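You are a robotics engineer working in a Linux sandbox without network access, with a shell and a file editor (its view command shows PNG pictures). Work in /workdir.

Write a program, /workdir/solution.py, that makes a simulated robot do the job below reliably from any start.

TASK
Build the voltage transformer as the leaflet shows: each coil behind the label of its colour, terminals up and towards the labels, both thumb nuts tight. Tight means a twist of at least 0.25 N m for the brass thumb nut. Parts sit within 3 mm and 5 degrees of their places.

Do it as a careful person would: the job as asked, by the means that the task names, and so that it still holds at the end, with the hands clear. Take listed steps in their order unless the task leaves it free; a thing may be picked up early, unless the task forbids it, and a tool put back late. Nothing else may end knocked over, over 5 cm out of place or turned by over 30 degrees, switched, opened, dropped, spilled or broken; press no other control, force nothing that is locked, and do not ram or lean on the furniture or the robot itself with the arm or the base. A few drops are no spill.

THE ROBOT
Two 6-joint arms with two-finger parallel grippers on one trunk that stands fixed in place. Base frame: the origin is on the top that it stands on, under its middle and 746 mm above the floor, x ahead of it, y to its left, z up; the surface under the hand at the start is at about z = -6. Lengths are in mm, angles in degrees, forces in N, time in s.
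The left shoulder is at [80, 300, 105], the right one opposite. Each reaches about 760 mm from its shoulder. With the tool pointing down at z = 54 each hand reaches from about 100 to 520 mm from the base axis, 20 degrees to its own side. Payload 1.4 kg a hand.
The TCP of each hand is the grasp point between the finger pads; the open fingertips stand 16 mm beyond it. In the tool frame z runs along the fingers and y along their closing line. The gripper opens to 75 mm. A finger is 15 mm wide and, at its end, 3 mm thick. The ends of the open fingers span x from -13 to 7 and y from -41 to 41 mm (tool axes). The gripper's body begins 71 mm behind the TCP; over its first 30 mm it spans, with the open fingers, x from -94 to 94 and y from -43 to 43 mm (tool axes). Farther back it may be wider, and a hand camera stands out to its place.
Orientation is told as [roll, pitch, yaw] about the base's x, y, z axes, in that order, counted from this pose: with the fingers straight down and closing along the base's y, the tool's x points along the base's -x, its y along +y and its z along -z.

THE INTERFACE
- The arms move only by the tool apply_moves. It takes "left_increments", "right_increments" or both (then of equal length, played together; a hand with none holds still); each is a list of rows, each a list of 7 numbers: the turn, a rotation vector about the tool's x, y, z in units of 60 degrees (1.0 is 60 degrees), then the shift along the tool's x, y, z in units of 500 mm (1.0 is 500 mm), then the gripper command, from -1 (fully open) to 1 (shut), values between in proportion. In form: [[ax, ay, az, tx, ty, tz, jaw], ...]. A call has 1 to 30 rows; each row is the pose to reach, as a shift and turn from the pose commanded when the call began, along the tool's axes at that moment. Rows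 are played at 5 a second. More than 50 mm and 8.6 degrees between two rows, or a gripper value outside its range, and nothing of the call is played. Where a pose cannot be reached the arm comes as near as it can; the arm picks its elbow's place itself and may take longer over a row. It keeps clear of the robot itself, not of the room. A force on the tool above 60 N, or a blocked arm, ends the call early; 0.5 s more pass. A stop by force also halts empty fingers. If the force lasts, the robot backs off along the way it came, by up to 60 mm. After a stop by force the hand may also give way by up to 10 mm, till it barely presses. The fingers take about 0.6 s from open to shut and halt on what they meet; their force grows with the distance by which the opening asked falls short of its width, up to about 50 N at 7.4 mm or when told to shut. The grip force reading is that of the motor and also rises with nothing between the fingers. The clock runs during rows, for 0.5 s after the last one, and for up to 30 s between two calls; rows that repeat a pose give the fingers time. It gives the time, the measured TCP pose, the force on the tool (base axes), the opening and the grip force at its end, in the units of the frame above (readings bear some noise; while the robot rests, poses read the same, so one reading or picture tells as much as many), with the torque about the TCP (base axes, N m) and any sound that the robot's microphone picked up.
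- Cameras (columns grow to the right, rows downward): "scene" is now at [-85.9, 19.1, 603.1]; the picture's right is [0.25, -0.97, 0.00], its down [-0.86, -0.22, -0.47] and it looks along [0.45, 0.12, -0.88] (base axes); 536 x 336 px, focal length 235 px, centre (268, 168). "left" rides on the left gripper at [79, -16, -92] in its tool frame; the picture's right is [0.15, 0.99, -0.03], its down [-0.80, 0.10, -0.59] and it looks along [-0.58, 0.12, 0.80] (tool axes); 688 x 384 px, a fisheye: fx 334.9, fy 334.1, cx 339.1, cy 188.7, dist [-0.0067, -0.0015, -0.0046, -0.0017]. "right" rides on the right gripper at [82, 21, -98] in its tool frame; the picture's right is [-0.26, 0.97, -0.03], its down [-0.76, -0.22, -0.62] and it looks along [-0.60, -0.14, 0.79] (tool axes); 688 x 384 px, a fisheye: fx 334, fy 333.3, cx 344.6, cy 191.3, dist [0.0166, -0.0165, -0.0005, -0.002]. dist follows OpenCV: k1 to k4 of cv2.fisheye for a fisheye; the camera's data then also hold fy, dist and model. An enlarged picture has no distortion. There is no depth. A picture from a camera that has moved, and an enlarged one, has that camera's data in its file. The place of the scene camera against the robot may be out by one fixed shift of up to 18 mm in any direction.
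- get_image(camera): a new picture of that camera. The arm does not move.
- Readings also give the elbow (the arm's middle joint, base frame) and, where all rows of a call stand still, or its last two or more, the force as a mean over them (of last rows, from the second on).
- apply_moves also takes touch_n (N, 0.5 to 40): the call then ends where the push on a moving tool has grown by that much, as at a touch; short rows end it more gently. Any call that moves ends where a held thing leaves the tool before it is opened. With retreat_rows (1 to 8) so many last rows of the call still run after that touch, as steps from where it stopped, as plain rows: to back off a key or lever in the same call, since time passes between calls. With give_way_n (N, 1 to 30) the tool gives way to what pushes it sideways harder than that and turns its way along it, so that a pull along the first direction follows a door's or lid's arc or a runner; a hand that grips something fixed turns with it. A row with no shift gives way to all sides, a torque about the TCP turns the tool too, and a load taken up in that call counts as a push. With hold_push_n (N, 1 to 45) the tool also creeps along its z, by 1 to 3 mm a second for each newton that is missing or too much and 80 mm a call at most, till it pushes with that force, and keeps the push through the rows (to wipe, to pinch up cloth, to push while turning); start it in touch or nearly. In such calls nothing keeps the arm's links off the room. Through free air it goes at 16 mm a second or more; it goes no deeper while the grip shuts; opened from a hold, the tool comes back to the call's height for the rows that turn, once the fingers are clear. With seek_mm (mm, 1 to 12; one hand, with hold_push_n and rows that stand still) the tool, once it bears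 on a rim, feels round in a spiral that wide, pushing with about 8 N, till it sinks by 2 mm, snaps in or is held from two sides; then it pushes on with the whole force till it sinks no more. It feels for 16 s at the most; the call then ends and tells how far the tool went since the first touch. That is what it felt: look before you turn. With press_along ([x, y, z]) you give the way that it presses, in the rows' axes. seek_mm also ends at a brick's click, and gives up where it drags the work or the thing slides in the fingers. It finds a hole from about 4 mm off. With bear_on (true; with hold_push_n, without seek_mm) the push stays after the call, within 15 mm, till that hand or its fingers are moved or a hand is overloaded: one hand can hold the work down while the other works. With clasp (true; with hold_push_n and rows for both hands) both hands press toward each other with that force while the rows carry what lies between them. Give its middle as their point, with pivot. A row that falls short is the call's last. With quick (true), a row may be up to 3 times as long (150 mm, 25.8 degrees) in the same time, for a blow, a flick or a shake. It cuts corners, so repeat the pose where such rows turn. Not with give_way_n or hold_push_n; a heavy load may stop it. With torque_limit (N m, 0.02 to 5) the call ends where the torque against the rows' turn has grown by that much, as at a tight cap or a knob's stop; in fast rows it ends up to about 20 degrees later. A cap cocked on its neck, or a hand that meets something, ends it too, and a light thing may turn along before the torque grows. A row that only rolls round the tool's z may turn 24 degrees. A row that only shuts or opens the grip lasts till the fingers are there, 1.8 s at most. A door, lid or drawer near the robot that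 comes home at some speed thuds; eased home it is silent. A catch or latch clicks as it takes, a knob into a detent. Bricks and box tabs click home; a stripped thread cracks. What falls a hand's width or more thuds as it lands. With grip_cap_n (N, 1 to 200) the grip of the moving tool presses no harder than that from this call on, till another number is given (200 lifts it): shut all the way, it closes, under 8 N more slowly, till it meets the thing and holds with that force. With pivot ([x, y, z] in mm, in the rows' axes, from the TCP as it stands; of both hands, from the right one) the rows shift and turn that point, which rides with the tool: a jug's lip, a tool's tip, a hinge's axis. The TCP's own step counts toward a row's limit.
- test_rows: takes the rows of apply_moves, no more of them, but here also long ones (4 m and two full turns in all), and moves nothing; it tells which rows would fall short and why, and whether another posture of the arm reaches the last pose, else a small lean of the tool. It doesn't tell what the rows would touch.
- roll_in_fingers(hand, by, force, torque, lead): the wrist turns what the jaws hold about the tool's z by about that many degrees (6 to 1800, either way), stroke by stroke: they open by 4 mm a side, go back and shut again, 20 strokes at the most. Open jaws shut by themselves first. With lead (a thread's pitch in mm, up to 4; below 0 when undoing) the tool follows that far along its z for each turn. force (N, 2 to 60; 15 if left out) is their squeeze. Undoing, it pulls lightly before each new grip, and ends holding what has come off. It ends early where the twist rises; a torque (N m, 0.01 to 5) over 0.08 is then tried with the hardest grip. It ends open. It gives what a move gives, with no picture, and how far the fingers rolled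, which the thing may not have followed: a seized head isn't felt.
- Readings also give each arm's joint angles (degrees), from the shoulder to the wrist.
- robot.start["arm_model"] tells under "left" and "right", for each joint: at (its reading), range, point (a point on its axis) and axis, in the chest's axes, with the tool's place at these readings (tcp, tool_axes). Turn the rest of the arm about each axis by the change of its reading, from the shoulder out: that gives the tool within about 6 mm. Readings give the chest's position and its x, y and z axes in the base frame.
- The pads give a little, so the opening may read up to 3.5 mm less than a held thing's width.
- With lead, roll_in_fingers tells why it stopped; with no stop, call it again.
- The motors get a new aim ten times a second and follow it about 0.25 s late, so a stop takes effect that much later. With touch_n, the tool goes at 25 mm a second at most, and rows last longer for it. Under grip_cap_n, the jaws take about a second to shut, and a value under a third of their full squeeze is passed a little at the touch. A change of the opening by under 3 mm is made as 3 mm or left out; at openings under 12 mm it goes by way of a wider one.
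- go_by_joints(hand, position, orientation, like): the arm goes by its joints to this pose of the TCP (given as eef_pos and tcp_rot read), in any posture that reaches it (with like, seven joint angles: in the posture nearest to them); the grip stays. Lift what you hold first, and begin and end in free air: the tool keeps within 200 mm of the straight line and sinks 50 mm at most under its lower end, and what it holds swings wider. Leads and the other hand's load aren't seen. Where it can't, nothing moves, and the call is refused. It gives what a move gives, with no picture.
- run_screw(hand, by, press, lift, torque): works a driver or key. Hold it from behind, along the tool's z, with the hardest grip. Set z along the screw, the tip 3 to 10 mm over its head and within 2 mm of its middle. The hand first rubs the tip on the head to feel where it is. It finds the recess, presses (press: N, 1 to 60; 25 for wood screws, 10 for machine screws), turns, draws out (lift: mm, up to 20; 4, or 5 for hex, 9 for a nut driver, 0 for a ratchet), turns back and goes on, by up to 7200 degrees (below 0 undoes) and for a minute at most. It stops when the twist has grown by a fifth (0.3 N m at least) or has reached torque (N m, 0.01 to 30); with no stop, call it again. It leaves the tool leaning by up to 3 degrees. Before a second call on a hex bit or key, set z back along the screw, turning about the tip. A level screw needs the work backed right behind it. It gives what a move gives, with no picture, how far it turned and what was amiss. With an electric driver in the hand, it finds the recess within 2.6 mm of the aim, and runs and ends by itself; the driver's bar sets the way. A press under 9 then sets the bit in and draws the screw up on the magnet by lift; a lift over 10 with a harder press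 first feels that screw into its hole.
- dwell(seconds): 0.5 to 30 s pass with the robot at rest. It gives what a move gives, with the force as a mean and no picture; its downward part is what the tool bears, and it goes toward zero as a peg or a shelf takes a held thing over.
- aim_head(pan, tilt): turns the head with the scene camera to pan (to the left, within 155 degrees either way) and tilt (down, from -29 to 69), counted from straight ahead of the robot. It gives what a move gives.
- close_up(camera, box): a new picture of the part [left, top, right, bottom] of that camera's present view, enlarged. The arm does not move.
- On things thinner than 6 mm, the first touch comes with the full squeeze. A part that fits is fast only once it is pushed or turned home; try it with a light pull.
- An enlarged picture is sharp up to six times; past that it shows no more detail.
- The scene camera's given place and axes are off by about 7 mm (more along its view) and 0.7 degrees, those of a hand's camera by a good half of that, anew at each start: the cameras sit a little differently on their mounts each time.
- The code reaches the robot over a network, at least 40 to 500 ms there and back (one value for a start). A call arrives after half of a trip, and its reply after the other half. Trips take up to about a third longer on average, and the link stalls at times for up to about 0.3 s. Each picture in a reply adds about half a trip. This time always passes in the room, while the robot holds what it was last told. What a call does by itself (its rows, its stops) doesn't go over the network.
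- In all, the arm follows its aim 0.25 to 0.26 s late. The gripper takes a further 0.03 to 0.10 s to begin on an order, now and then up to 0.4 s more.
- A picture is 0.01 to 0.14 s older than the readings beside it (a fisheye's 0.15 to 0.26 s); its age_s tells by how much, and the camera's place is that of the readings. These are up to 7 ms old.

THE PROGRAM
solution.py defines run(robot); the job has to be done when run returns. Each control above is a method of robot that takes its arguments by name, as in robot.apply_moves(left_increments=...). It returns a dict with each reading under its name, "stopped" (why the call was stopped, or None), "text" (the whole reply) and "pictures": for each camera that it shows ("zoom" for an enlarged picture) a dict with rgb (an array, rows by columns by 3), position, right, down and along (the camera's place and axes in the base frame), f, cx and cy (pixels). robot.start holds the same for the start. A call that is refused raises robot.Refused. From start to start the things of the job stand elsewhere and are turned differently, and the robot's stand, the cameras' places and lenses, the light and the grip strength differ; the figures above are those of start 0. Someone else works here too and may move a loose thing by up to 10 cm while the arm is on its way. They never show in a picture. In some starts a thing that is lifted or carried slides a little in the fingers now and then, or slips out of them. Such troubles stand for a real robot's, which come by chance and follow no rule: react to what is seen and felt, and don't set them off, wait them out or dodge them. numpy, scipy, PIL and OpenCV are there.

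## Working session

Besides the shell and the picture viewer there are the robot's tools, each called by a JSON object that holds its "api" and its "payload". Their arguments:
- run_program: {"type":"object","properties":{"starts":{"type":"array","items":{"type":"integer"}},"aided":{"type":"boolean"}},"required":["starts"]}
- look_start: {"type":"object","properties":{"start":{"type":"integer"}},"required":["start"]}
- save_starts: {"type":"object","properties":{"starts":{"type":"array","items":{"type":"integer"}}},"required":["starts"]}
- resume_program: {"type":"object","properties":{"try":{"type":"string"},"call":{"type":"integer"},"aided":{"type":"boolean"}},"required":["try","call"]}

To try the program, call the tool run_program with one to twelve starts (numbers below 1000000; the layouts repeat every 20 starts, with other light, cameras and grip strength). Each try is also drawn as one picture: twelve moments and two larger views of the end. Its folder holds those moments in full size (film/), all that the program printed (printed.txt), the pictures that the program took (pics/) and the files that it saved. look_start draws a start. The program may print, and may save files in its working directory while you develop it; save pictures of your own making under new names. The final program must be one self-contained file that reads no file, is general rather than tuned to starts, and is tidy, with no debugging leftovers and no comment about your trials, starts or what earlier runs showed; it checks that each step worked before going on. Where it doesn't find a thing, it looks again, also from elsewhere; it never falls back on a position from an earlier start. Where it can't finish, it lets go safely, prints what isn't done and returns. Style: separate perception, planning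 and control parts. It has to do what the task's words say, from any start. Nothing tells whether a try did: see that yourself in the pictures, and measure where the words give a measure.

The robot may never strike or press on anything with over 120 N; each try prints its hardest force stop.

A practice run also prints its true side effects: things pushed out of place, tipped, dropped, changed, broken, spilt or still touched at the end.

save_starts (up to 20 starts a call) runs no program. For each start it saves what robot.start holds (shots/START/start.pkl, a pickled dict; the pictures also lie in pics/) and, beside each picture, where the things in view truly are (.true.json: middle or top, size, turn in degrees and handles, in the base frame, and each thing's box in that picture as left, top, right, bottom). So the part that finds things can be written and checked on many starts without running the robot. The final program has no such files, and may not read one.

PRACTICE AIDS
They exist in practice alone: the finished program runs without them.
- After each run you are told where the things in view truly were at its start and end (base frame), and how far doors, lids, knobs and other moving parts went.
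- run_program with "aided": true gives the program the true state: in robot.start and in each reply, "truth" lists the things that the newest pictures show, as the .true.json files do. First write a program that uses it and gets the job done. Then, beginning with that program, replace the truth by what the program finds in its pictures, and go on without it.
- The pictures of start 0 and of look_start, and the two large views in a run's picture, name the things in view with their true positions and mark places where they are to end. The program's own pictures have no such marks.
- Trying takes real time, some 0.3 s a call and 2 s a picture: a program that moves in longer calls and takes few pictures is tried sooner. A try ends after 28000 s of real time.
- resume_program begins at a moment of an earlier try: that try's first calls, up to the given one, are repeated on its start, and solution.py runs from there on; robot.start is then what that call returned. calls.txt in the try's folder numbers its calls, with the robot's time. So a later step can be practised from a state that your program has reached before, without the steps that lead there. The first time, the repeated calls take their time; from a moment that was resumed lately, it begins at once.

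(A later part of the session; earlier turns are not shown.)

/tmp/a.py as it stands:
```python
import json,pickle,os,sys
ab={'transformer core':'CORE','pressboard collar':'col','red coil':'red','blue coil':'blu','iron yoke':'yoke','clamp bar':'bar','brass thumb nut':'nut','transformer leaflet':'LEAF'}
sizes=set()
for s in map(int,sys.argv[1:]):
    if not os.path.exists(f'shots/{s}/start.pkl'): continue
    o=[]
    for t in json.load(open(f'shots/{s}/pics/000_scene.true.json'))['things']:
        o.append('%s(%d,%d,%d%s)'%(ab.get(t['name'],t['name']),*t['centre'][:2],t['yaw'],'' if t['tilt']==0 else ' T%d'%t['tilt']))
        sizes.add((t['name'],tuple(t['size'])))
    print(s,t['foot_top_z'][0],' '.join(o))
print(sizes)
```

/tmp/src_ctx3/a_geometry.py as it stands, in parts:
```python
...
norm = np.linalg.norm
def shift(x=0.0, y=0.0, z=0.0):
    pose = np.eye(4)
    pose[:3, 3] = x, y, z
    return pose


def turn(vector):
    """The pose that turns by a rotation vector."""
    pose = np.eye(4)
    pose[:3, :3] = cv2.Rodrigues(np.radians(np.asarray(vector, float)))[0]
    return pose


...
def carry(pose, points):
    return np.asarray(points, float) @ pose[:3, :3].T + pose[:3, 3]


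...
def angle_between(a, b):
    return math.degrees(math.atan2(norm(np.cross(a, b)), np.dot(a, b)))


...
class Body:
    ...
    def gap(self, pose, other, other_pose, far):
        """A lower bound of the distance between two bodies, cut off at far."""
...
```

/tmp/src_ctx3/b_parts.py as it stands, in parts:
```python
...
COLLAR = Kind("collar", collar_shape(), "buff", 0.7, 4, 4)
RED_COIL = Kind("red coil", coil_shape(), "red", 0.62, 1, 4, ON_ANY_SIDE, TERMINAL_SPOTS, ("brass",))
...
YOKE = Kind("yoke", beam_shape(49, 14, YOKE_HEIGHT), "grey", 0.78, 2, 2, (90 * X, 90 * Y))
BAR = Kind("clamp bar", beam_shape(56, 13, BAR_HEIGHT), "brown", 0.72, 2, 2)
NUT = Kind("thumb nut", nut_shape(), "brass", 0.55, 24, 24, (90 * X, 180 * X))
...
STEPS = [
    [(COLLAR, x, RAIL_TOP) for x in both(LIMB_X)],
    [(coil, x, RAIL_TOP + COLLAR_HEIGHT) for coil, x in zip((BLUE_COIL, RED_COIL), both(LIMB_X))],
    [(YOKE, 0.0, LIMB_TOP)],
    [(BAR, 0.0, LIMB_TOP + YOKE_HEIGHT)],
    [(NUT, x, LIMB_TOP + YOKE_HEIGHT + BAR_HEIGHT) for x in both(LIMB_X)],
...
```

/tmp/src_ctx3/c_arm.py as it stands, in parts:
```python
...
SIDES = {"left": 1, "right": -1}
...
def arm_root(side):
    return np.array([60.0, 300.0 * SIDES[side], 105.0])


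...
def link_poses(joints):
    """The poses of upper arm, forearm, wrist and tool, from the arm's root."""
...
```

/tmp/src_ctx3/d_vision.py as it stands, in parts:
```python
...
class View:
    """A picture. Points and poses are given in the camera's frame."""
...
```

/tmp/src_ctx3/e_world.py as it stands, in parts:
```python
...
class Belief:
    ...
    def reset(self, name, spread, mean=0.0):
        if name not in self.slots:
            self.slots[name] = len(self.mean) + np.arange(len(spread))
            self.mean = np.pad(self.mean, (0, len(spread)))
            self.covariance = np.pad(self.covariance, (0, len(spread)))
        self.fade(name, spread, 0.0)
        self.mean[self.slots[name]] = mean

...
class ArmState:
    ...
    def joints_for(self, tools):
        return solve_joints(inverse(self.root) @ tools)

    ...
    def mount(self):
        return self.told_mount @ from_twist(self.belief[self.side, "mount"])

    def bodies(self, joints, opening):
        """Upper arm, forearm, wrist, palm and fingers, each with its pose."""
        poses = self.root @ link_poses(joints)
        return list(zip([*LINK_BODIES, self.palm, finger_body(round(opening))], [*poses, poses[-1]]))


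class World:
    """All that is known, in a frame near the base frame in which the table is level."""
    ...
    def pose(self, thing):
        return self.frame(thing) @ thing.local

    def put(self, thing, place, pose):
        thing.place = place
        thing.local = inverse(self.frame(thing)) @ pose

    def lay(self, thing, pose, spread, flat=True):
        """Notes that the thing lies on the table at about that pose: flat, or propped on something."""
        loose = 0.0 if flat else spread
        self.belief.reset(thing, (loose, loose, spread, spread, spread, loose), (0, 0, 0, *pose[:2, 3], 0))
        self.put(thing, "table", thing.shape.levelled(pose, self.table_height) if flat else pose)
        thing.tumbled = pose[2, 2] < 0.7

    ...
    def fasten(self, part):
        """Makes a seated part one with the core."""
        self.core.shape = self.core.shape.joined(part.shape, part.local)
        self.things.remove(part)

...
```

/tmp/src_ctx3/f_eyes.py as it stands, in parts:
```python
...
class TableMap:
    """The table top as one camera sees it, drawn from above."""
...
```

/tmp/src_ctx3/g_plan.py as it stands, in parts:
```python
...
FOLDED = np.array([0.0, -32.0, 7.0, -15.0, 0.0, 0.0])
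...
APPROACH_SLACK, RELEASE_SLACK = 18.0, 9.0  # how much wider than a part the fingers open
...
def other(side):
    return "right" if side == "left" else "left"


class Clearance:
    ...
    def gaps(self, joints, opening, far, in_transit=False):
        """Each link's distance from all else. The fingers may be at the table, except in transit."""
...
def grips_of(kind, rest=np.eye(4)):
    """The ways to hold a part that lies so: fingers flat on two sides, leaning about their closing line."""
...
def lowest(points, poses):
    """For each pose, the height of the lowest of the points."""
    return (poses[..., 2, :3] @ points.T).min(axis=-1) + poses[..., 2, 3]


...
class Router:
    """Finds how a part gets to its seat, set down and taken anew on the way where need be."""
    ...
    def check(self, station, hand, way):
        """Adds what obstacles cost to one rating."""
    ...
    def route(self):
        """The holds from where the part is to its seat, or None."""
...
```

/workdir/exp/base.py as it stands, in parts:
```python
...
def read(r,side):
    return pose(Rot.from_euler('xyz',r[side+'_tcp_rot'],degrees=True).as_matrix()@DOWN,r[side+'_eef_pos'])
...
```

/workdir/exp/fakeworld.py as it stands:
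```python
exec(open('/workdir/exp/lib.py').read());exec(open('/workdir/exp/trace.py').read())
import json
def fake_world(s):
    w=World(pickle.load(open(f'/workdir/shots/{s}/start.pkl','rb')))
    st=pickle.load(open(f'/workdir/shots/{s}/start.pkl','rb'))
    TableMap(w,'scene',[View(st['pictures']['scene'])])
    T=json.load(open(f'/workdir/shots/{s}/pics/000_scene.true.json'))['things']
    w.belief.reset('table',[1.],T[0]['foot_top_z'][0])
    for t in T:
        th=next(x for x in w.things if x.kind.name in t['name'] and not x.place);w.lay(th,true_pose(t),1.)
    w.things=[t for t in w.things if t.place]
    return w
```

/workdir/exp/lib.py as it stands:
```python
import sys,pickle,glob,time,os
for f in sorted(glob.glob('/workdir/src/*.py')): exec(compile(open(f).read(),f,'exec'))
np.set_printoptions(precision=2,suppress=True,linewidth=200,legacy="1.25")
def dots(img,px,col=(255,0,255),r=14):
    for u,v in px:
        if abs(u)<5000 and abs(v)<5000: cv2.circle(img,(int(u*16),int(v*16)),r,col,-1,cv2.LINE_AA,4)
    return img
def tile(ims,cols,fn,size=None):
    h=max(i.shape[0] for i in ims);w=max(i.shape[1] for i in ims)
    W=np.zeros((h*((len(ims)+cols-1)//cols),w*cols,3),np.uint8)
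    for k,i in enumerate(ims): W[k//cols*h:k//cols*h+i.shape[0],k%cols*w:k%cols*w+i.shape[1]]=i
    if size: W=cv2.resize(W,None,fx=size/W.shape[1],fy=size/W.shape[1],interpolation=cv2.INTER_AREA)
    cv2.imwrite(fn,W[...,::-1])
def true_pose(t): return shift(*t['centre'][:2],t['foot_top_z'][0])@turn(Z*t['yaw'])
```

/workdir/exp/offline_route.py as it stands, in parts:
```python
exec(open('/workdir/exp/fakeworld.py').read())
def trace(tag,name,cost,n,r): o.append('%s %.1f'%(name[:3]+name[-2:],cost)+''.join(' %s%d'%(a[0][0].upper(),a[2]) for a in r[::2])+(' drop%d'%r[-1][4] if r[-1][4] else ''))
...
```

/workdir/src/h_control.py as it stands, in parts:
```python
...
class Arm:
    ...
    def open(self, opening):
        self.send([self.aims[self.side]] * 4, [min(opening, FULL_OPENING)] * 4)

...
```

```bash
cd /workdir && cat > exp/seatdiag.py <<'E'
exec(open('/workdir/exp/fakeworld.py').read())
def trace(*a): pass
s=sys.argv[1]
w=fake_world(s)
for side in SIDES: w.arms[side].motors=FOLDED
print('table',w.table_outline.round())
for step in STEPS:
  for kind,x,z in sorted(step,key=lambda i:-min(norm(carry(w.pose(w.core),(i[1],0,0))-arm_root(sd)) for sd in SIDES)):
    p=next((p for p in w.things if p.kind is kind),None)
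    seat=shift(x,0,z)
    r=Router(w,p,seat,[])
    idx=np.argwhere(r.costs[0]<np.inf)
    out=[]
    for h,way in idx:
        c0=r.costs[0,h,way]
        r.check(0,h,way)
        side,grip=r.hands[h]
        tool=r.stations[0]@r.ways[way]@grip.pose
        cl=r.clearances[side]
        g=np.min([cl.gaps(cl.arm.joints_for(shift(z=hh)@tool),grip.width+RELEASE_SLACK,30) for hh in (4,r.rise/2,r.rise)],axis=0)
        out.append((r.costs[0,h,way],c0,side[0],round(angle_between(grip.pose[:3,0],Z)-90),g.round(),cl.arm.joints_for(tool).round()))
    out.sort(key=lambda o:o[:2])
    print(kind.name,x,len(idx),'pick options',(r.costs[1]<np.inf).sum())
    for o in out[:3]: print('   ',*[round(a,1) if isinstance(a,float) else a for a in o])
    w.put(p,'core',w.pose(w.core)@seat);w.fasten(p)
E
OMP_NUM_THREADS=1 python3 exp/seatdiag.py 4 > /tmp/o4 & OMP_NUM_THREADS=1 python3 exp/seatdiag.py 12; wait; cat /tmp/o4
```

```text
table [[ 999. -432.]
 [ 999.  162.]
 [ 144.  342.]
 [ 117.  336.]
 [  20.  300.]
 [-168. -381.]
 [ 108. -438.]
 [ 909. -441.]]
collar 35.0 5 pick options 20
    6.1 1.1 l 66 [ 30.  30.  30. -13.   6.] [ -29.   49.  -12. -102.   10.    5.]
    6.2 1.0 l 60 [ 30.  30.  30. -13.   6.] [-29.  51. -20. -89.   9.   6.]
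    inf 0.9 l 66 [ 30.  30.  30. -13.   6.] [-29.  52. -18. -99.  10.   5.]
collar -35.0 17 pick options 220
    1.7 0.5 l 48 [30. 30. 30. 13.  6.] [-29.  44. -17. -74.   8.   8.]
    1.7 0.6 l 54 [30. 30. 30. 20.  5.] [-30.  41.  -7. -86.   9.   7.]
    1.8 0.7 l 60 [30. 30. 30. 17.  5.] [-30.  39.   1. -98.  10.   6.]
red coil 35.0 1 pick options 67
    inf 1.0 l 66 [ 30.  30.  30. -13.  18.] [-29.  51. -24. -92.   9.   5.]
blue coil -35.0 4 pick options 29
    0.7 0.6 l 54 [30. 30. 30. 30. 18.] [-30.  39. -14. -78.   9.   7.]
    0.8 0.7 l 60 [30. 30. 30. 30. 18.] [-30.  37.  -5. -91.  10.   6.]
    1.0 0.9 l 66 [30. 30. 30. 30. 18.] [ -30.   35.    3. -103.   11.    5.]
yoke 0.0 3 pick options 6
    1.9 0.7 l 60 [30. 30. 30. 26.  6.] [-29.  43. -22. -80.   9.   6.]
    2.1 1.2 l 54 [30. 30. 30. 26.  7.] [-29.  48. -35. -66.   8.   7.]
    2.2 0.9 l 66 [30. 30. 30. 27.  5.] [-29.  40. -13. -93.  10.   5.]
clamp bar 0.0 3 pick options 23
    2.0 0.7 l 60 [30. 30. 30. 30.  6.] [-29.  42. -25. -76.   9.   6.]
    2.2 0.9 l 66 [30. 30. 30. 30.  6.] [-29.  38. -15. -89.  10.   5.]
    2.2 0.8 l 54 [30. 30. 30. 30.  5.] [-29.  47. -39. -61.   9.   7.]
thumb nut 35.0 10 pick options 7
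    2.2 0.9 l 66 [30. 30. 30. 14.  6.] [-29.  48. -34. -80.   9.   5.]
    2.2 0.9 r 66 [21. 30. 30. 26.  6.] [ 26.  48. -33. -80.   1.  -0.]
    2.2 0.9 l 66 [30. 30. 30. 12.  6.] [-25.  48. -33. -80.  -8.  -3.]
thumb nut -35.0 37 pick options 513
    1.9 0.6 l 54 [30. 30. 30. 30.  6.] [-30.  37. -24. -66.   9.   7.]
    1.9 0.6 l 54 [30. 30. 30. 30.  5.] [-26.  37. -23. -67.  -6.  -4.]
    1.9 0.6 l 54 [30. 30. 30. 30.  5.] [-33.  41. -31. -59.  23.  19.]
table [[ 600. -597.]
 [ 828.  651.]
 [ 435.  738.]
 [  54.  795.]
 [ -72.   51.]
 [  20. -300.]
 [ 450. -534.]]
collar -35.0 76 pick options 162
    1.6 0.5 r 48 [30. 30. 30. 13.  6.] [ 74.  21.  18. -87.   0.  -1.]
    1.7 0.5 r 36 [30. 30. 30.  9.  6.] [ 74.  25.   6. -67.   1.  -0.]
    1.7 0.4 l 42 [30. 30. 30.  6.  6.] [-60. -49.  66. -49.  27.  36.]
collar 35.0 42 pick options 233
    3.8 1.0 l 12 [ 30.  30.  30. -13.   6.] [-18. -21.  48. -38.   0.   2.]
    4.1 1.0 l 12 [ 30.  30.  30. -12.   6.] [-19. -25.  50. -37.   0.   3.]
    4.1 0.6 l 18 [ 30.  30.  30. -13.   5.] [-19. -28.  52. -42.   1.   3.]
blue coil -35.0 18 pick options 44
    0.6 0.4 l 42 [30. 30. 30. 26. 15.] [-59. -48.  57. -42.  27.  35.]
    0.7 0.4 l 36 [30. 30. 30. 24. 14.] [-54. -43.  54. -40.  21.  33.]
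    0.7 0.6 r 54 [30. 30. 30. 21. 14.] [ 74.  16.  20. -90.   0.  -1.]
red coil 35.0 12 pick options 50
    3.5 0.7 l 24 [30. 30. 30. -6.  4.] [-19. -39.  49. -34.   1.   3.]
    4.0 0.5 l 30 [ 30.  30.  30. -17.   4.] [-20. -46.  53. -36.   2.   3.]
    4.2 1.5 l 18 [30. 30. 30.  2.  4.] [-19. -33.  46. -31.   1.   3.]
yoke 0.0 6 pick options 41
    1.8 0.7 r 60 [30. 30. 30. 13.  6.] [ 74.  19.  14. -93.   0.  -1.]
    2.2 0.9 r 66 [30. 30. 30. 19.  5.] [  74.   18.   21. -105.    0.   -1.]
    inf 0.3 r 36 [ 30.  30.   1. -14. -14.] [ 74.  35. -25. -46.   1.  -0.]
clamp bar 0.0 6 pick options 36
    2.0 0.7 r 60 [30. 30. 30. 14.  6.] [ 74.  17.  12. -88.   0.  -1.]
    2.2 0.9 r 66 [30. 30. 30. 19.  6.] [  74.   15.   19. -100.    0.   -1.]
    2.4 0.6 r 54 [30. 30. 30.  7.  5.] [ 74.  20.   3. -77.   0.  -0.]
thumb nut -35.0 176 pick options 254
    1.5 0.2 l 30 [30. 30. 30. 30.  6.] [-45. -38.  37. -27.   6.  12.]
    1.6 0.3 l 24 [30. 30. 30. 30.  6.] [-46. -31.  32. -21.  11.  28.]
    1.6 0.3 l 30 [30. 30. 30. 30.  5.] [-50. -36.  35. -24.  16.  30.]
thumb nut 35.0 119 pick options 317
    1.6 0.3 l 30 [30. 30. 30. 27.  6.] [-26. -41.  37. -23.  12.  22.]
    1.6 0.3 l 36 [30. 30. 30. 13.  6.] [-10. -48.  41. -27. -12. -17.]
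    1.6 0.3 l 30 [30. 30. 30. 22.  5.] [-20. -43.  38. -25.   2.   3.]
```

```bash
cd /workdir && diff /tmp/src_ctx2/c_arm.py src/c_arm.py; sed -n '/^def grips_of/,/^def backed_off/p;/^class Router/,/def cheapest/p' /tmp/src_ctx2/g_plan.py
```

```text
def grips_of(kind):
    """The ways to hold a part: fingers flat on two sides, leaning about their closing line."""
    size = kind.shape.body.high - kind.shape.body.low
    top = min(size[2], COIL_HEIGHT)
    spots = np.mgrid[-30:8:0.5, -14:17:0.5].reshape(2, -1).T
    sides = ConvexHull(PAD).equations
    pad = np.insert(spots[(spots @ sides[:, :2].T + sides[:, 2] <= 0.2).all(axis=1)], 1, 0, axis=1)
    grips = []
    for yaw, tilt, aside in itertools.product(range(0, 360 // kind.symmetry, 90), range(-48, 67, 6),
                                              (-15, 0, 15) if kind is COLLAR else (0,)):
        width = size[0 if yaw % 180 else 1]
        lean = turn(-tilt * Y) @ DOWN
        points = carry(lean, pad)
        height = max(1.5, top - 22) - points[:, 2].min()
        middle = points[points[:, 2] + height < top, 0].mean()
        if width < FULL_OPENING - 12:
            grips.append(Grip(turn(yaw * Z) @ shift(aside - middle, 0, height) @ lean, width,
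                              (tilt / 50) ** 2 + abs(aside) / 30))
    return grips


def backed_off(tools, distance=48.0):
class Router:
    """Finds how a part gets to its seat, set down and taken anew on the way where need be."""

    REGRIP_COST = 5.0

    def __init__(self, world, part, seat):
        self.world, self.part = world, part
        self.clearances = {side: Clearance(world, side, part, folded=True) for side in SIDES}
        self.hands = [(side, grip) for side in SIDES for grip in grips_of(part.kind)]
        if part.place in SIDES:
            self.hands.append((part.place, Grip(inverse(part.local), world.arms[part.place].opening + 2)))
        self.rise = HOVER - seat[2, 3]
        self.ways = np.array([turn(yaw * Z) for yaw in np.arange(0, 360, 360 / part.kind.symmetry)])
        self.stations, self.short_by = [], {}
        self.costs = np.zeros((0, len(self.hands), len(self.ways)))
        self.add_stations([world.pose(world.core) @ seat], is_seat=True)
        self.add_stations([world.pose(part)])
        if part.place in SIDES:
            self.costs[1] = np.inf

    def add_stations(self, poses, is_seat=False):
        """Rates each hand, grip and way round at these poses of the part by the joints' room."""
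        costs = np.zeros((len(poses), *self.costs.shape[1:]))
        for index, (side, grip) in enumerate(self.hands):
            tools = np.array(poses)[:, None] @ self.ways @ grip.pose
            clear = shift(z=self.rise) @ tools if is_seat else backed_off(tools)
            room = room_at(self.world.arms[side], np.array([tools, clear])).min(axis=0)
            if is_seat and self.part.kind is NUT:
                room = np.min([np.roll(room, ahead, axis=1) for ahead in range(FIRST_STROKE // 15 + 1)], axis=0)
            costs[:, index] = np.where(room > 1.5, grip.cost / 2 + 4 * np.exp(-room.clip(0) / 5), np.inf)
        self.stations += poses
        self.costs = np.concatenate([self.costs, costs])

    def check(self, station, hand, way):
        """Adds what obstacles cost to one rating."""
        side, grip = self.hands[hand]
        clearance = self.clearances[side]
        tool = self.stations[station] @ self.ways[way] @ grip.pose
        if station:
            tools, heights, slack = [tool, backed_off(tool, 24), backed_off(tool)], [0] * 3, APPROACH_SLACK
        else:
            heights = np.linspace(self.rise, 0, pieces(self.rise, 6) + 1)
            tools, slack = [shift(z=max(height, 4)) @ tool for height in heights], RELEASE_SLACK
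            if self.part.kind is NUT:
                tools += [self.stations[0] @ shift(z=NUT_HEIGHT) @ self.ways[way - ahead] @ grip.pose
                          for ahead in range(FIRST_STROKE // 15 + 1)]
                heights = [0] * len(tools)
        gap, short_by, cost = 20.0, np.inf, clearance.overhang(clearance.arm.joints_for(tool)) / 40
        for pose, height in zip(tools, heights):
            here = clearance.gaps(clearance.arm.joints_for(pose), grip.width + slack, gap).min()
            if not station and here < 8 and short_by <= SLIDES.get(self.part.kind, 0):
                break
            gap, short_by = here, height
            if gap < 2:
                cost = np.inf
                break
        self.short_by[station, hand, way] = short_by
        self.costs[station, hand, way] += cost + short_by / 15 + 4 * math.exp(-max(gap, 0) / 5)

    def cheapest(self):
```

{"api": "look_start", "payload": {"start": 12}}

```text
time_s: 0.0
left_eef_pos: [399.5, 296.5, 132.3]
left_tcp_rot: [-0.4, -0.4, 0.5]
left_wrist_force: [-2.1, -0.4, -0.3]
left_moment: [-0.01, 0.03, -0.03]
left_grip_width: 75.0
left_finger_force: 0.0
left_joint angles: [0.3, 24.9, 0.0, 72.4, 82.3, 89.6, 0.8]
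left_elbow: [190.9, 298.9, 345.3]
right_eef_pos: [399.4, -296.5, 130.5]
right_tcp_rot: [0.5, -0.4, -0.5]
right_wrist_force: [-2.3, -0.2, -0.5]
right_moment: [0.05, 0.01, 0.01]
right_grip_width: 75.0
right_finger_force: 0.2
right_joint angles: [0.2, 24.9, 0.0, 72.9, 81.9, 89.5, 0.7]
right_elbow: [191.0, -299.1, 345.1]
chest position: [-0.1, 0.0, 105.0]
chest axes: [[1.0, 0.0, 0.0], [0.0, 1.0, 0.0], [0.0, 0.0, 1.0]]
head pan, tilt: [-21.7, 55.3]
pictures: runs/019_start12/pics/000_scene.png, runs/019_start12/pics/000_right.png, runs/019_start12/pics/000_left.png
```

View /workdir/runs/019_start12/pics/000_scene.png

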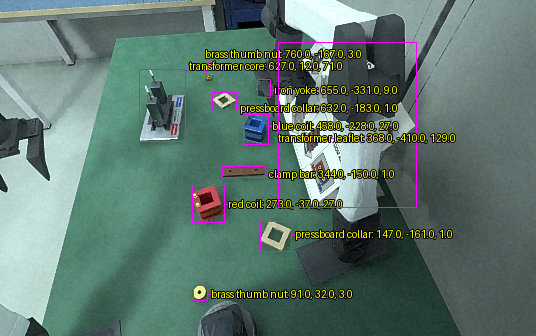

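```bash
cd /workdir && cat > /tmp/d2.py <<'E'
exec(open('/workdir/exp/fakeworld.py').read())
for s in (12,32,52,4,24,1):
  w=fake_world(s)
  print(s,[w.arms[sd].mount[:3,3].round() for sd in SIDES])
  for kind in (COLLAR,RED_COIL,YOKE,BAR,NUT):
    o=[]
    for g in grips_of(kind):
        t=round(angle_between(g.pose[:3,0],Z)-90)
        if t>=42 and t not in [a[0] for a in o]:
            o.append((t,[round(float(lowest(w.arms[sd].palm.points,g.pose))) for sd in SIDES],round(g.pose[2,3])))
    print('  ',kind.name,o)
E
python3 /tmp/d2.py; diff <(sed -n '/^class Clearance/,/^def plan_path/p' /tmp/src_ctx2/g_plan.py) <(sed -n '/^class Clearance/,/^def plan_path/p' src/g_plan.py)
```

```text
12 [array([ 76., -17., -94.]), array([ 84.,  18., -98.])]
   collar [(42, [20, 17], 17), (48, [7, 3], 16), (54, [-10, -13], 15), (60, [-26, -30], 14), (66, [-42, -47], 12)]
   red coil [(42, [49, 46], 45), (48, [35, 31], 44), (54, [19, 15], 43), (60, [2, -2], 42), (66, [-14, -19], 41)]
   yoke [(42, [23, 20], 19), (48, [9, 5], 18), (54, [-7, -11], 17), (60, [-24, -28], 16), (66, [-40, -45], 15)]
   clamp bar [(42, [20, 17], 17), (48, [7, 3], 16), (54, [-10, -13], 15), (60, [-26, -30], 14), (66, [-42, -47], 12)]
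   thumb nut [(42, [20, 17], 17), (48, [7, 3], 16), (54, [-10, -13], 15), (60, [-26, -30], 14), (66, [-42, -47], 12)]
32 [array([ 78., -21., -94.]), array([ 78.,  20., -93.])]
   collar [(42, [20, 19], 17), (48, [6, 6], 16), (54, [-9, -9], 15), (60, [-26, -26], 14), (66, [-42, -42], 12)]
   red coil [(42, [48, 48], 45), (48, [35, 34], 44), (54, [19, 19], 43), (60, [3, 3], 42), (66, [-13, -13], 41)]
   yoke [(42, [22, 22], 19), (48, [9, 8], 18), (54, [-7, -7], 17), (60, [-23, -23], 16), (66, [-39, -39], 15)]
   clamp bar [(42, [20, 19], 17), (48, [6, 6], 16), (54, [-9, -9], 15), (60, [-26, -26], 14), (66, [-42, -42], 12)]
   thumb nut [(42, [20, 19], 17), (48, [6, 6], 16), (54, [-9, -9], 15), (60, [-26, -26], 14), (66, [-42, -42], 12)]
52 [array([ 85., -20., -94.]), array([ 78.,  23., -95.])]
   collar [(42, [14, 21], 17), (48, [0, 7], 16), (54, [-14, -8], 15), (60, [-31, -24], 14), (66, [-48, -41], 12)]
   red coil [(42, [43, 49], 45), (48, [29, 35], 44), (54, [14, 21], 43), (60, [-3, 4], 42), (66, [-19, -12], 41)]
   yoke [(42, [17, 23], 19), (48, [3, 9], 18), (54, [-12, -5], 17), (60, [-29, -22], 16), (66, [-45, -38], 15)]
   clamp bar [(42, [14, 21], 17), (48, [0, 7], 16), (54, [-14, -8], 15), (60, [-31, -24], 14), (66, [-48, -41], 12)]
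   thumb nut [(42, [14, 21], 17), (48, [0, 7], 16), (54, [-14, -8], 15), (60, [-31, -24], 14), (66, [-48, -41], 12)]
4 [array([ 73., -21., -92.]), array([ 76.,  14., -93.])]
   collar [(42, [22, 20], 17), (48, [8, 7], 16), (54, [-8, -10], 15), (60, [-24, -26], 14), (66, [-40, -42], 12)]
   red coil [(42, [50, 49], 45), (48, [37, 35], 44), (54, [20, 19], 43), (60, [4, 2], 42), (66, [-11, -13], 41)]
   yoke [(42, [24, 23], 19), (48, [11, 9], 18), (54, [-6, -7], 17), (60, [-22, -24], 16), (66, [-37, -39], 15)]
   clamp bar [(42, [22, 20], 17), (48, [8, 7], 16), (54, [-8, -10], 15), (60, [-24, -26], 14), (66, [-40, -42], 12)]
   thumb nut [(42, [22, 20], 17), (48, [8, 7], 16), (54, [-8, -10], 15), (60, [-24, -26], 14), (66, [-40, -42], 12)]
24 [array([ 80., -20., -95.]), array([ 78.,  14., -93.])]
   collar [(42, [20, 21], 17), (48, [5, 7], 16), (54, [-11, -7], 15), (60, [-28, -23], 14), (66, [-44, -40], 12)]
   red coil [(42, [49, 49], 45), (48, [34, 35], 44), (54, [17, 22], 43), (60, [0, 5], 42), (66, [-16, -11], 41)]
   yoke [(42, [23, 23], 19), (48, [8, 9], 18), (54, [-9, -4], 17), (60, [-26, -21], 16), (66, [-42, -37], 15)]
   clamp bar [(42, [20, 21], 17), (48, [5, 7], 16), (54, [-11, -7], 15), (60, [-28, -23], 14), (66, [-44, -40], 12)]
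   thumb nut [(42, [20, 21], 17), (48, [5, 7], 16), (54, [-11, -7], 15), (60, [-28, -23], 14), (66, [-44, -40], 12)]
1 [array([ 80., -13., -94.]), array([ 85.,  18., -96.])]
   collar [(42, [18, 18], 17), (48, [4, 3], 16), (54, [-12, -14], 15), (60, [-29, -31], 14), (66, [-45, -48], 12)]
   red coil [(42, [47, 47], 45), (48, [33, 32], 44), (54, [16, 14], 43), (60, [0, -3], 42), (66, [-17, -19], 41)]
   yoke [(42, [21, 21], 19), (48, [7, 6], 18), (54, [-10, -12], 17), (60, [-26, -29], 16), (66, [-43, -45], 15)]
   clamp bar [(42, [18, 18], 17), (48, [4, 3], 16), (54, [-12, -14], 15), (60, [-29, -31], 14), (66, [-45, -48], 12)]
   thumb nut [(42, [18, 18], 17), (48, [4, 3], 16), (54, [-12, -14], 15), (60, [-29, -31], 14), (66, [-45, -48], 12)]
8c8
<         self.obstacles += [(body, pose, 10.0) for body, pose in
---
>         self.obstacles += [(body, pose, 25.0 if folded else 10.0) for body, pose in
```

```bash
cd /workdir && cat > /tmp/old.py <<'E'
import sys,pickle,glob,time,os,json
for f in sorted(glob.glob('/tmp/src_ctx2/*.py')): exec(compile(open(f).read(),f,'exec'))
def true_pose(t): return shift(*t['centre'][:2],t['foot_top_z'][0])@turn(Z*t['yaw'])
def trace(*a): print(a)
s=sys.argv[1]
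st=pickle.load(open(f'/workdir/shots/{s}/start.pkl','rb'))
w=World(st)
TableMap(w,'scene',[View(st['pictures']['scene'])])
T=json.load(open(f'/workdir/shots/{s}/pics/000_scene.true.json'))['things']
w.belief.reset('table',[1.],T[0]['foot_top_z'][0])
for t in T:
    th=next(x for x in w.things if x.kind.name in t['name'] and not x.place);w.lay(th,true_pose(t),1.)
for side in SIDES: w.arms[side].motors=FOLDED
for step in STEPS:
  for kind,x,z in sorted(step,key=lambda i:-min(norm(carry(w.pose(w.core),(i[1],0,0))-arm_root(sd)) for sd in SIDES)):
    p=next((p for p in w.things if p.kind is kind),None)
    seat=shift(x,0,z)
    r=Router(w,p,seat).route()
    if r is None: print('NONE',kind.name)
    w.put(p,'core',w.pose(w.core)@seat);w.fasten(p)
E
OMP_NUM_THREADS=1 python3 /tmp/old.py 12 2>&1 | sed 's/np.float64//g; s/array//g' | tail -12; diff /tmp/src_ctx2/b_parts.py src/b_parts.py | head -60; grep -n "HOVER =\|SLIDES =" /tmp/src_ctx2/*.py
```

```text
Traceback (most recent call last):
  File "/tmp/old.py", line 12, in <module>
    th=next(x for x in w.things if x.kind.name in t['name'] and not x.place);w.lay(th,true_pose(t),1.)
                                                                             ^^^^^
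AttributeError: 'World' object has no attribute 'lay'
12c12
< THREAD_PITCH = 1.0
---
> THREAD_PITCH, THREAD_LENGTH = 1.0, 6.0
67c67
<     shape.circle(0, 0, NUT_HEIGHT, 12.2, (TOP, SLOPE), count=56)
---
>     shape.circle(0, 0, NUT_HEIGHT, 12.2, (TOP, SLOPE), count=52)
69c69
<     shape.circle(0, 0, 3.0, 13.0, (BOTTOM, WALL), 0.7, 32)
---
>     shape.circle(0, 0, 3.0, 13.0, (BOTTOM, WALL), 0.7, 44)
70a71
>     shape.circle(0, 0, 0.0, 4.15, (BOTTOM, BOTTOM), count=20)
95c96,97
<     marks: tuple = ()  # points that tell those ways apart
---
>     tumbles: tuple = ()  # rotation vectors that turn it onto other faces on which it can lie
>     marks: tuple = ()  # points that tell lookalike ways apart
97a100,105
>     @functools.cached_property
>     def rests(self):
>         """The poses in which it can lie on the origin, the upright one first."""
>         centred = shift(z=-self.shape.body.middle[2])
>         return [np.eye(4)] + [self.shape.levelled(turn(vector) @ centred, 0) for vector in self.tumbles]
> 
104a113,114
> ON_ANY_SIDE = (90 * X, -90 * X, 90 * Y, -90 * Y)
> 
106c116
< CORE = Kind("core", core_shape(), "grey", 0.55, 1, 2, LABEL_SPOTS, ("red", "blue"))
---
> CORE = Kind("core", core_shape(), "grey", 0.55, 1, 2, (), LABEL_SPOTS, ("red", "blue"))
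108,110c118,120
< RED_COIL = Kind("red coil", coil_shape(), "red", 0.62, 1, 4, TERMINAL_SPOTS, ("brass",))
< BLUE_COIL = Kind("blue coil", coil_shape(), "blue", 0.62, 1, 4, TERMINAL_SPOTS, ("brass", "buff"))
< YOKE = Kind("yoke", beam_shape(49, 14, YOKE_HEIGHT), "grey", 0.78, 2, 2)
---
> RED_COIL = Kind("red coil", coil_shape(), "red", 0.62, 1, 4, ON_ANY_SIDE, TERMINAL_SPOTS, ("brass",))
> BLUE_COIL = Kind("blue coil", coil_shape(), "blue", 0.62, 1, 4, ON_ANY_SIDE, TERMINAL_SPOTS, ("brass", "buff"))
> YOKE = Kind("yoke", beam_shape(49, 14, YOKE_HEIGHT), "grey", 0.78, 2, 2, (90 * X, 90 * Y))
112c122,131
< NUT = Kind("thumb nut", nut_shape(), "brass", 0.55, 24, 24)
---
> NUT = Kind("thumb nut", nut_shape(), "brass", 0.55, 24, 24, (90 * X, 180 * X))
> 
> # The leaflet's steps: each part with the x and z of its seat, x counted towards the red label.
> STEPS = [
>     [(COLLAR, x, RAIL_TOP) for x in both(LIMB_X)],
>     [(coil, x, RAIL_TOP + COLLAR_HEIGHT) for coil, x in zip((BLUE_COIL, RED_COIL), both(LIMB_X))],
>     [(YOKE, 0.0, LIMB_TOP)],
>     [(BAR, 0.0, LIMB_TOP + YOKE_HEIGHT)],
>     [(NUT, x, LIMB_TOP + YOKE_HEIGHT + BAR_HEIGHT) for x in both(LIMB_X)],
> ]
/tmp/src_ctx2/g_plan.py:9:HOVER = STUD_TOP + 12  # height on the core at which a part is brought over the studs
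/tmp/src_ctx2/g_plan.py:11:SLIDES = {COLLAR: 54.0, RED_COIL: 44.0, BLUE_COIL: 44.0}  # how far a part may slide home by itself
```

```bash
cd /workdir && grep -n "def stand\|def put\|def lay" -A6 /tmp/src_ctx2/e_world.py | head -30
```

```text
191:    def put(self, thing, place, pose, spread=30.0):
192-        """Notes that the thing is now in that place, at about that pose."""
193-        thing.place = place
194-        if place == "table":
195-            self.belief.reset(thing, [spread] * 3, (*pose[:2, 3], heading(pose[:3, 0])))
196-            thing.local = np.eye(4)
197-        else:
```

```bash
cd /workdir && sed -i "s/w.lay(th,true_pose(t),1.)/w.put(th,'table',true_pose(t),1.)/" /tmp/old.py; (OMP_NUM_THREADS=1 python3 /tmp/old.py 12 2>&1 | sed 's/np.float64//g; s/array//g' | tail -12 > /tmp/o12) & OMP_NUM_THREADS=1 python3 /tmp/old.py 4 2>&1 | sed 's/np.float64//g; s/array//g' | tail -12; wait; cat /tmp/o12
```

```text
Traceback (most recent call last):
  File "/tmp/old.py", line 14, in <module>
    for step in STEPS:
                ^^^^^
NameError: name 'STEPS' is not defined
Traceback (most recent call last):
  File "/tmp/old.py", line 14, in <module>
    for step in STEPS:
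                ^^^^^
NameError: name 'STEPS' is not defined
```

```bash
cd /workdir && python3 - <<'E'
s=open('/tmp/old.py').read()
b=open('src/b_parts.py').read()
s=s.replace("def true_pose",b[b.index('STEPS = ['):]+"\ndef true_pose")
open('/tmp/old.py','w').write(s)
E
(OMP_NUM_THREADS=1 python3 /tmp/old.py 12 2>&1 | sed 's/np.float64//g; s/array//g' | tail -12 > /tmp/o12) & OMP_NUM_THREADS=1 python3 /tmp/old.py 4 2>&1 | sed 's/np.float64//g; s/array//g' | tail -12; wait; cat /tmp/o12
```

```text
('route', 'collar', (1.9), 31, [('right', ([ 393., -173.]), 42, (0.4), 0), ('right', ([196., 179.]), 42, (1.5), 12)])
('route', 'collar', (4.2), 40, [('left', ([ 267., -115.]), 12, (0.1), 0), ('left', ([216., 247.]), 12, (4.1), 41)])
('route', 'blue coil', (1.3), 183, [('right', ([454., -29.]), 18, (0.2), 0), ('right', ([ 380., -320.]), 18, (0.1), 0), ('right', ([ 380., -320.]), 42, (0.4), 0), ('right', ([196., 179.]), 42, (0.5), 0)])
('route', 'red coil', (3.8), 7, [('left', ([390., 243.]), 24, (0.3), 0), ('left', ([216., 247.]), 24, (3.5), 34)])
('route', 'yoke', (1.9), 8, [('right', ([364.,  94.]), 42, (0.6), 0), ('right', ([206., 213.]), 42, (1.3), 0)])
('route', 'clamp bar', (2.7), 154, [('right', ([ 141., -186.]), -12, (0.4), 0), ('right', ([ 360., -240.]), -12, (0.1), 0), ('right', ([ 360., -240.]), 42, (0.4), 0), ('right', ([206., 213.]), 42, (1.7), 0)])
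('route', 'thumb nut', (3.0), 16, [('left', ([330., 486.]), 18, (0.1), 0), ('left', ([196., 179.]), 18, (2.9), 0)])
('route', 'thumb nut', (3.5), 14, [('left', ([422.,  85.]), 18, (0.1), 0), ('left', ([216., 247.]), 18, (3.4), 0)])
NONE collar
('route', 'collar', (6.5), 36, [('left', ([ 147., -161.]), 48, (2.3), 0), ('left', ([594.,  23.]), 48, (4.3), 18)])
NONE red coil
('route', 'blue coil', (1.7), 92, [('right', ([ 458., -228.]), 18, (0.2), 0), ('right', ([200., -80.]), 18, (0.1), 0), ('left', ([200., -80.]), 54, (0.7), 0), ('left', ([594.,  23.]), 54, (0.7), 0)])
NONE yoke
NONE clamp bar
NONE thumb nut
NONE thumb nut
```

```bash
cd /workdir && python3 /tmp/a.py 12 32 52 16 36 4 24 | head -7; cat > /tmp/d3.py <<'E'
exec(open('/workdir/exp/fakeworld.py').read())
def trace(*a): pass
for s in (4,24):
  w=fake_world(s)
  for side in SIDES: w.arms[side].motors=FOLDED
  print(link_poses(FOLDED)[:,:3,3]+arm_root('left'))
  p=next(p for p in w.things if p.kind is BAR)
  r=Router(w,p,shift(0,0,128),[])
  for h,way in np.argwhere(r.costs[0]<np.inf):
    side,grip=r.hands[h]
    tool=shift(z=r.rise)@r.stations[0]@r.ways[way]@grip.pose
    arm=w.arms[side];tw=w.arms[other(side)]
    o=[]
    for F in (FOLDED,FOLDED+(25,0,0,0,0,0),FOLDED+(0,-10,-10,0,0,0),FOLDED+(0,0,0,-40,0,0)):
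      o.append(round(min(b.gap(p_,b2,p2,150) for b,p_ in arm.bodies(arm.joints_for(tool),40) for b2,p2 in tw.bodies(F,75))))
    print(s,side,round(angle_between(grip.pose[:3,0],Z)-90),o)
E
python3 /tmp/d3.py
```

```text
12 -4.0 CORE(627,12,-18) col(632,-183,112) red(273,-37,-179) col(147,-161,133) blu(458,-228,140) yoke(655,-331,148) bar(344,-150,72) nut(760,-167,-92) nut(91,32,-90) LEAF(368,-410,169)
32 -4.0 CORE(627,12,-18) col(632,-183,112) red(273,-37,-179) col(147,-161,133) blu(458,-228,140) yoke(655,-331,148) bar(344,-150,72) nut(760,-167,-92) nut(91,32,-90) LEAF(368,-410,169)
52 -4.0 CORE(627,12,-18) col(632,-183,112) red(273,-37,-179) col(147,-161,133) blu(458,-228,140) yoke(655,-331,148) bar(344,-150,72) nut(760,-167,-92) nut(91,32,-90) LEAF(368,-410,169)
16 -10.0 CORE(398,171,-77) col(253,10,4) red(604,186,-30) col(368,3,111) blu(189,165,-116) yoke(-6,158,-30) bar(448,-28,-127) nut(37,75,6) nut(778,289,28) LEAF(356,406,13)
36 -10.0 CORE(398,171,-77) col(253,10,4) red(604,186,-30) col(368,3,111) blu(189,165,-116) yoke(-6,158,-30) bar(448,-28,-127) nut(37,75,6) nut(778,289,28) LEAF(356,406,13)
4 -4.0 CORE(206,213,74) col(393,-173,-73) red(390,243,165) col(267,-115,31) blu(454,-29,-98) yoke(364,94,44) bar(141,-186,-57) nut(330,486,75) nut(422,85,132) LEAF(618,54,-100)
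24 -4.0 CORE(206,213,74) col(393,-173,-73) red(390,243,165) col(267,-115,31) blu(454,-29,-98) yoke(364,94,44) bar(141,-186,-57) nut(330,486,75) nut(422,85,132) LEAF(618,54,-100)
[[ 80.   300.   105.  ]
 [-59.9  300.   328.88]
 [184.36 300.   430.12]
 [257.55 300.   274.44]]
4 right 36 [11, 32, 37, 32]
4 right 42 [19, 34, 39, 35]
4 right 48 [23, 40, 47, 38]
4 right 54 [32, 45, 53, 47]
4 right 60 [39, 56, 59, 56]
4 right 66 [44, 67, 64, 64]
[[ 80.   300.   105.  ]
 [-59.9  300.   328.88]
 [184.36 300.   430.12]
 [257.55 300.   274.44]]
24 right 36 [11, 32, 37, 26]
24 right 42 [19, 35, 39, 31]
24 right 48 [26, 43, 45, 40]
24 right 54 [32, 49, 52, 51]
24 right 60 [40, 53, 58, 62]
24 right 66 [48, 64, 62, 69]
```

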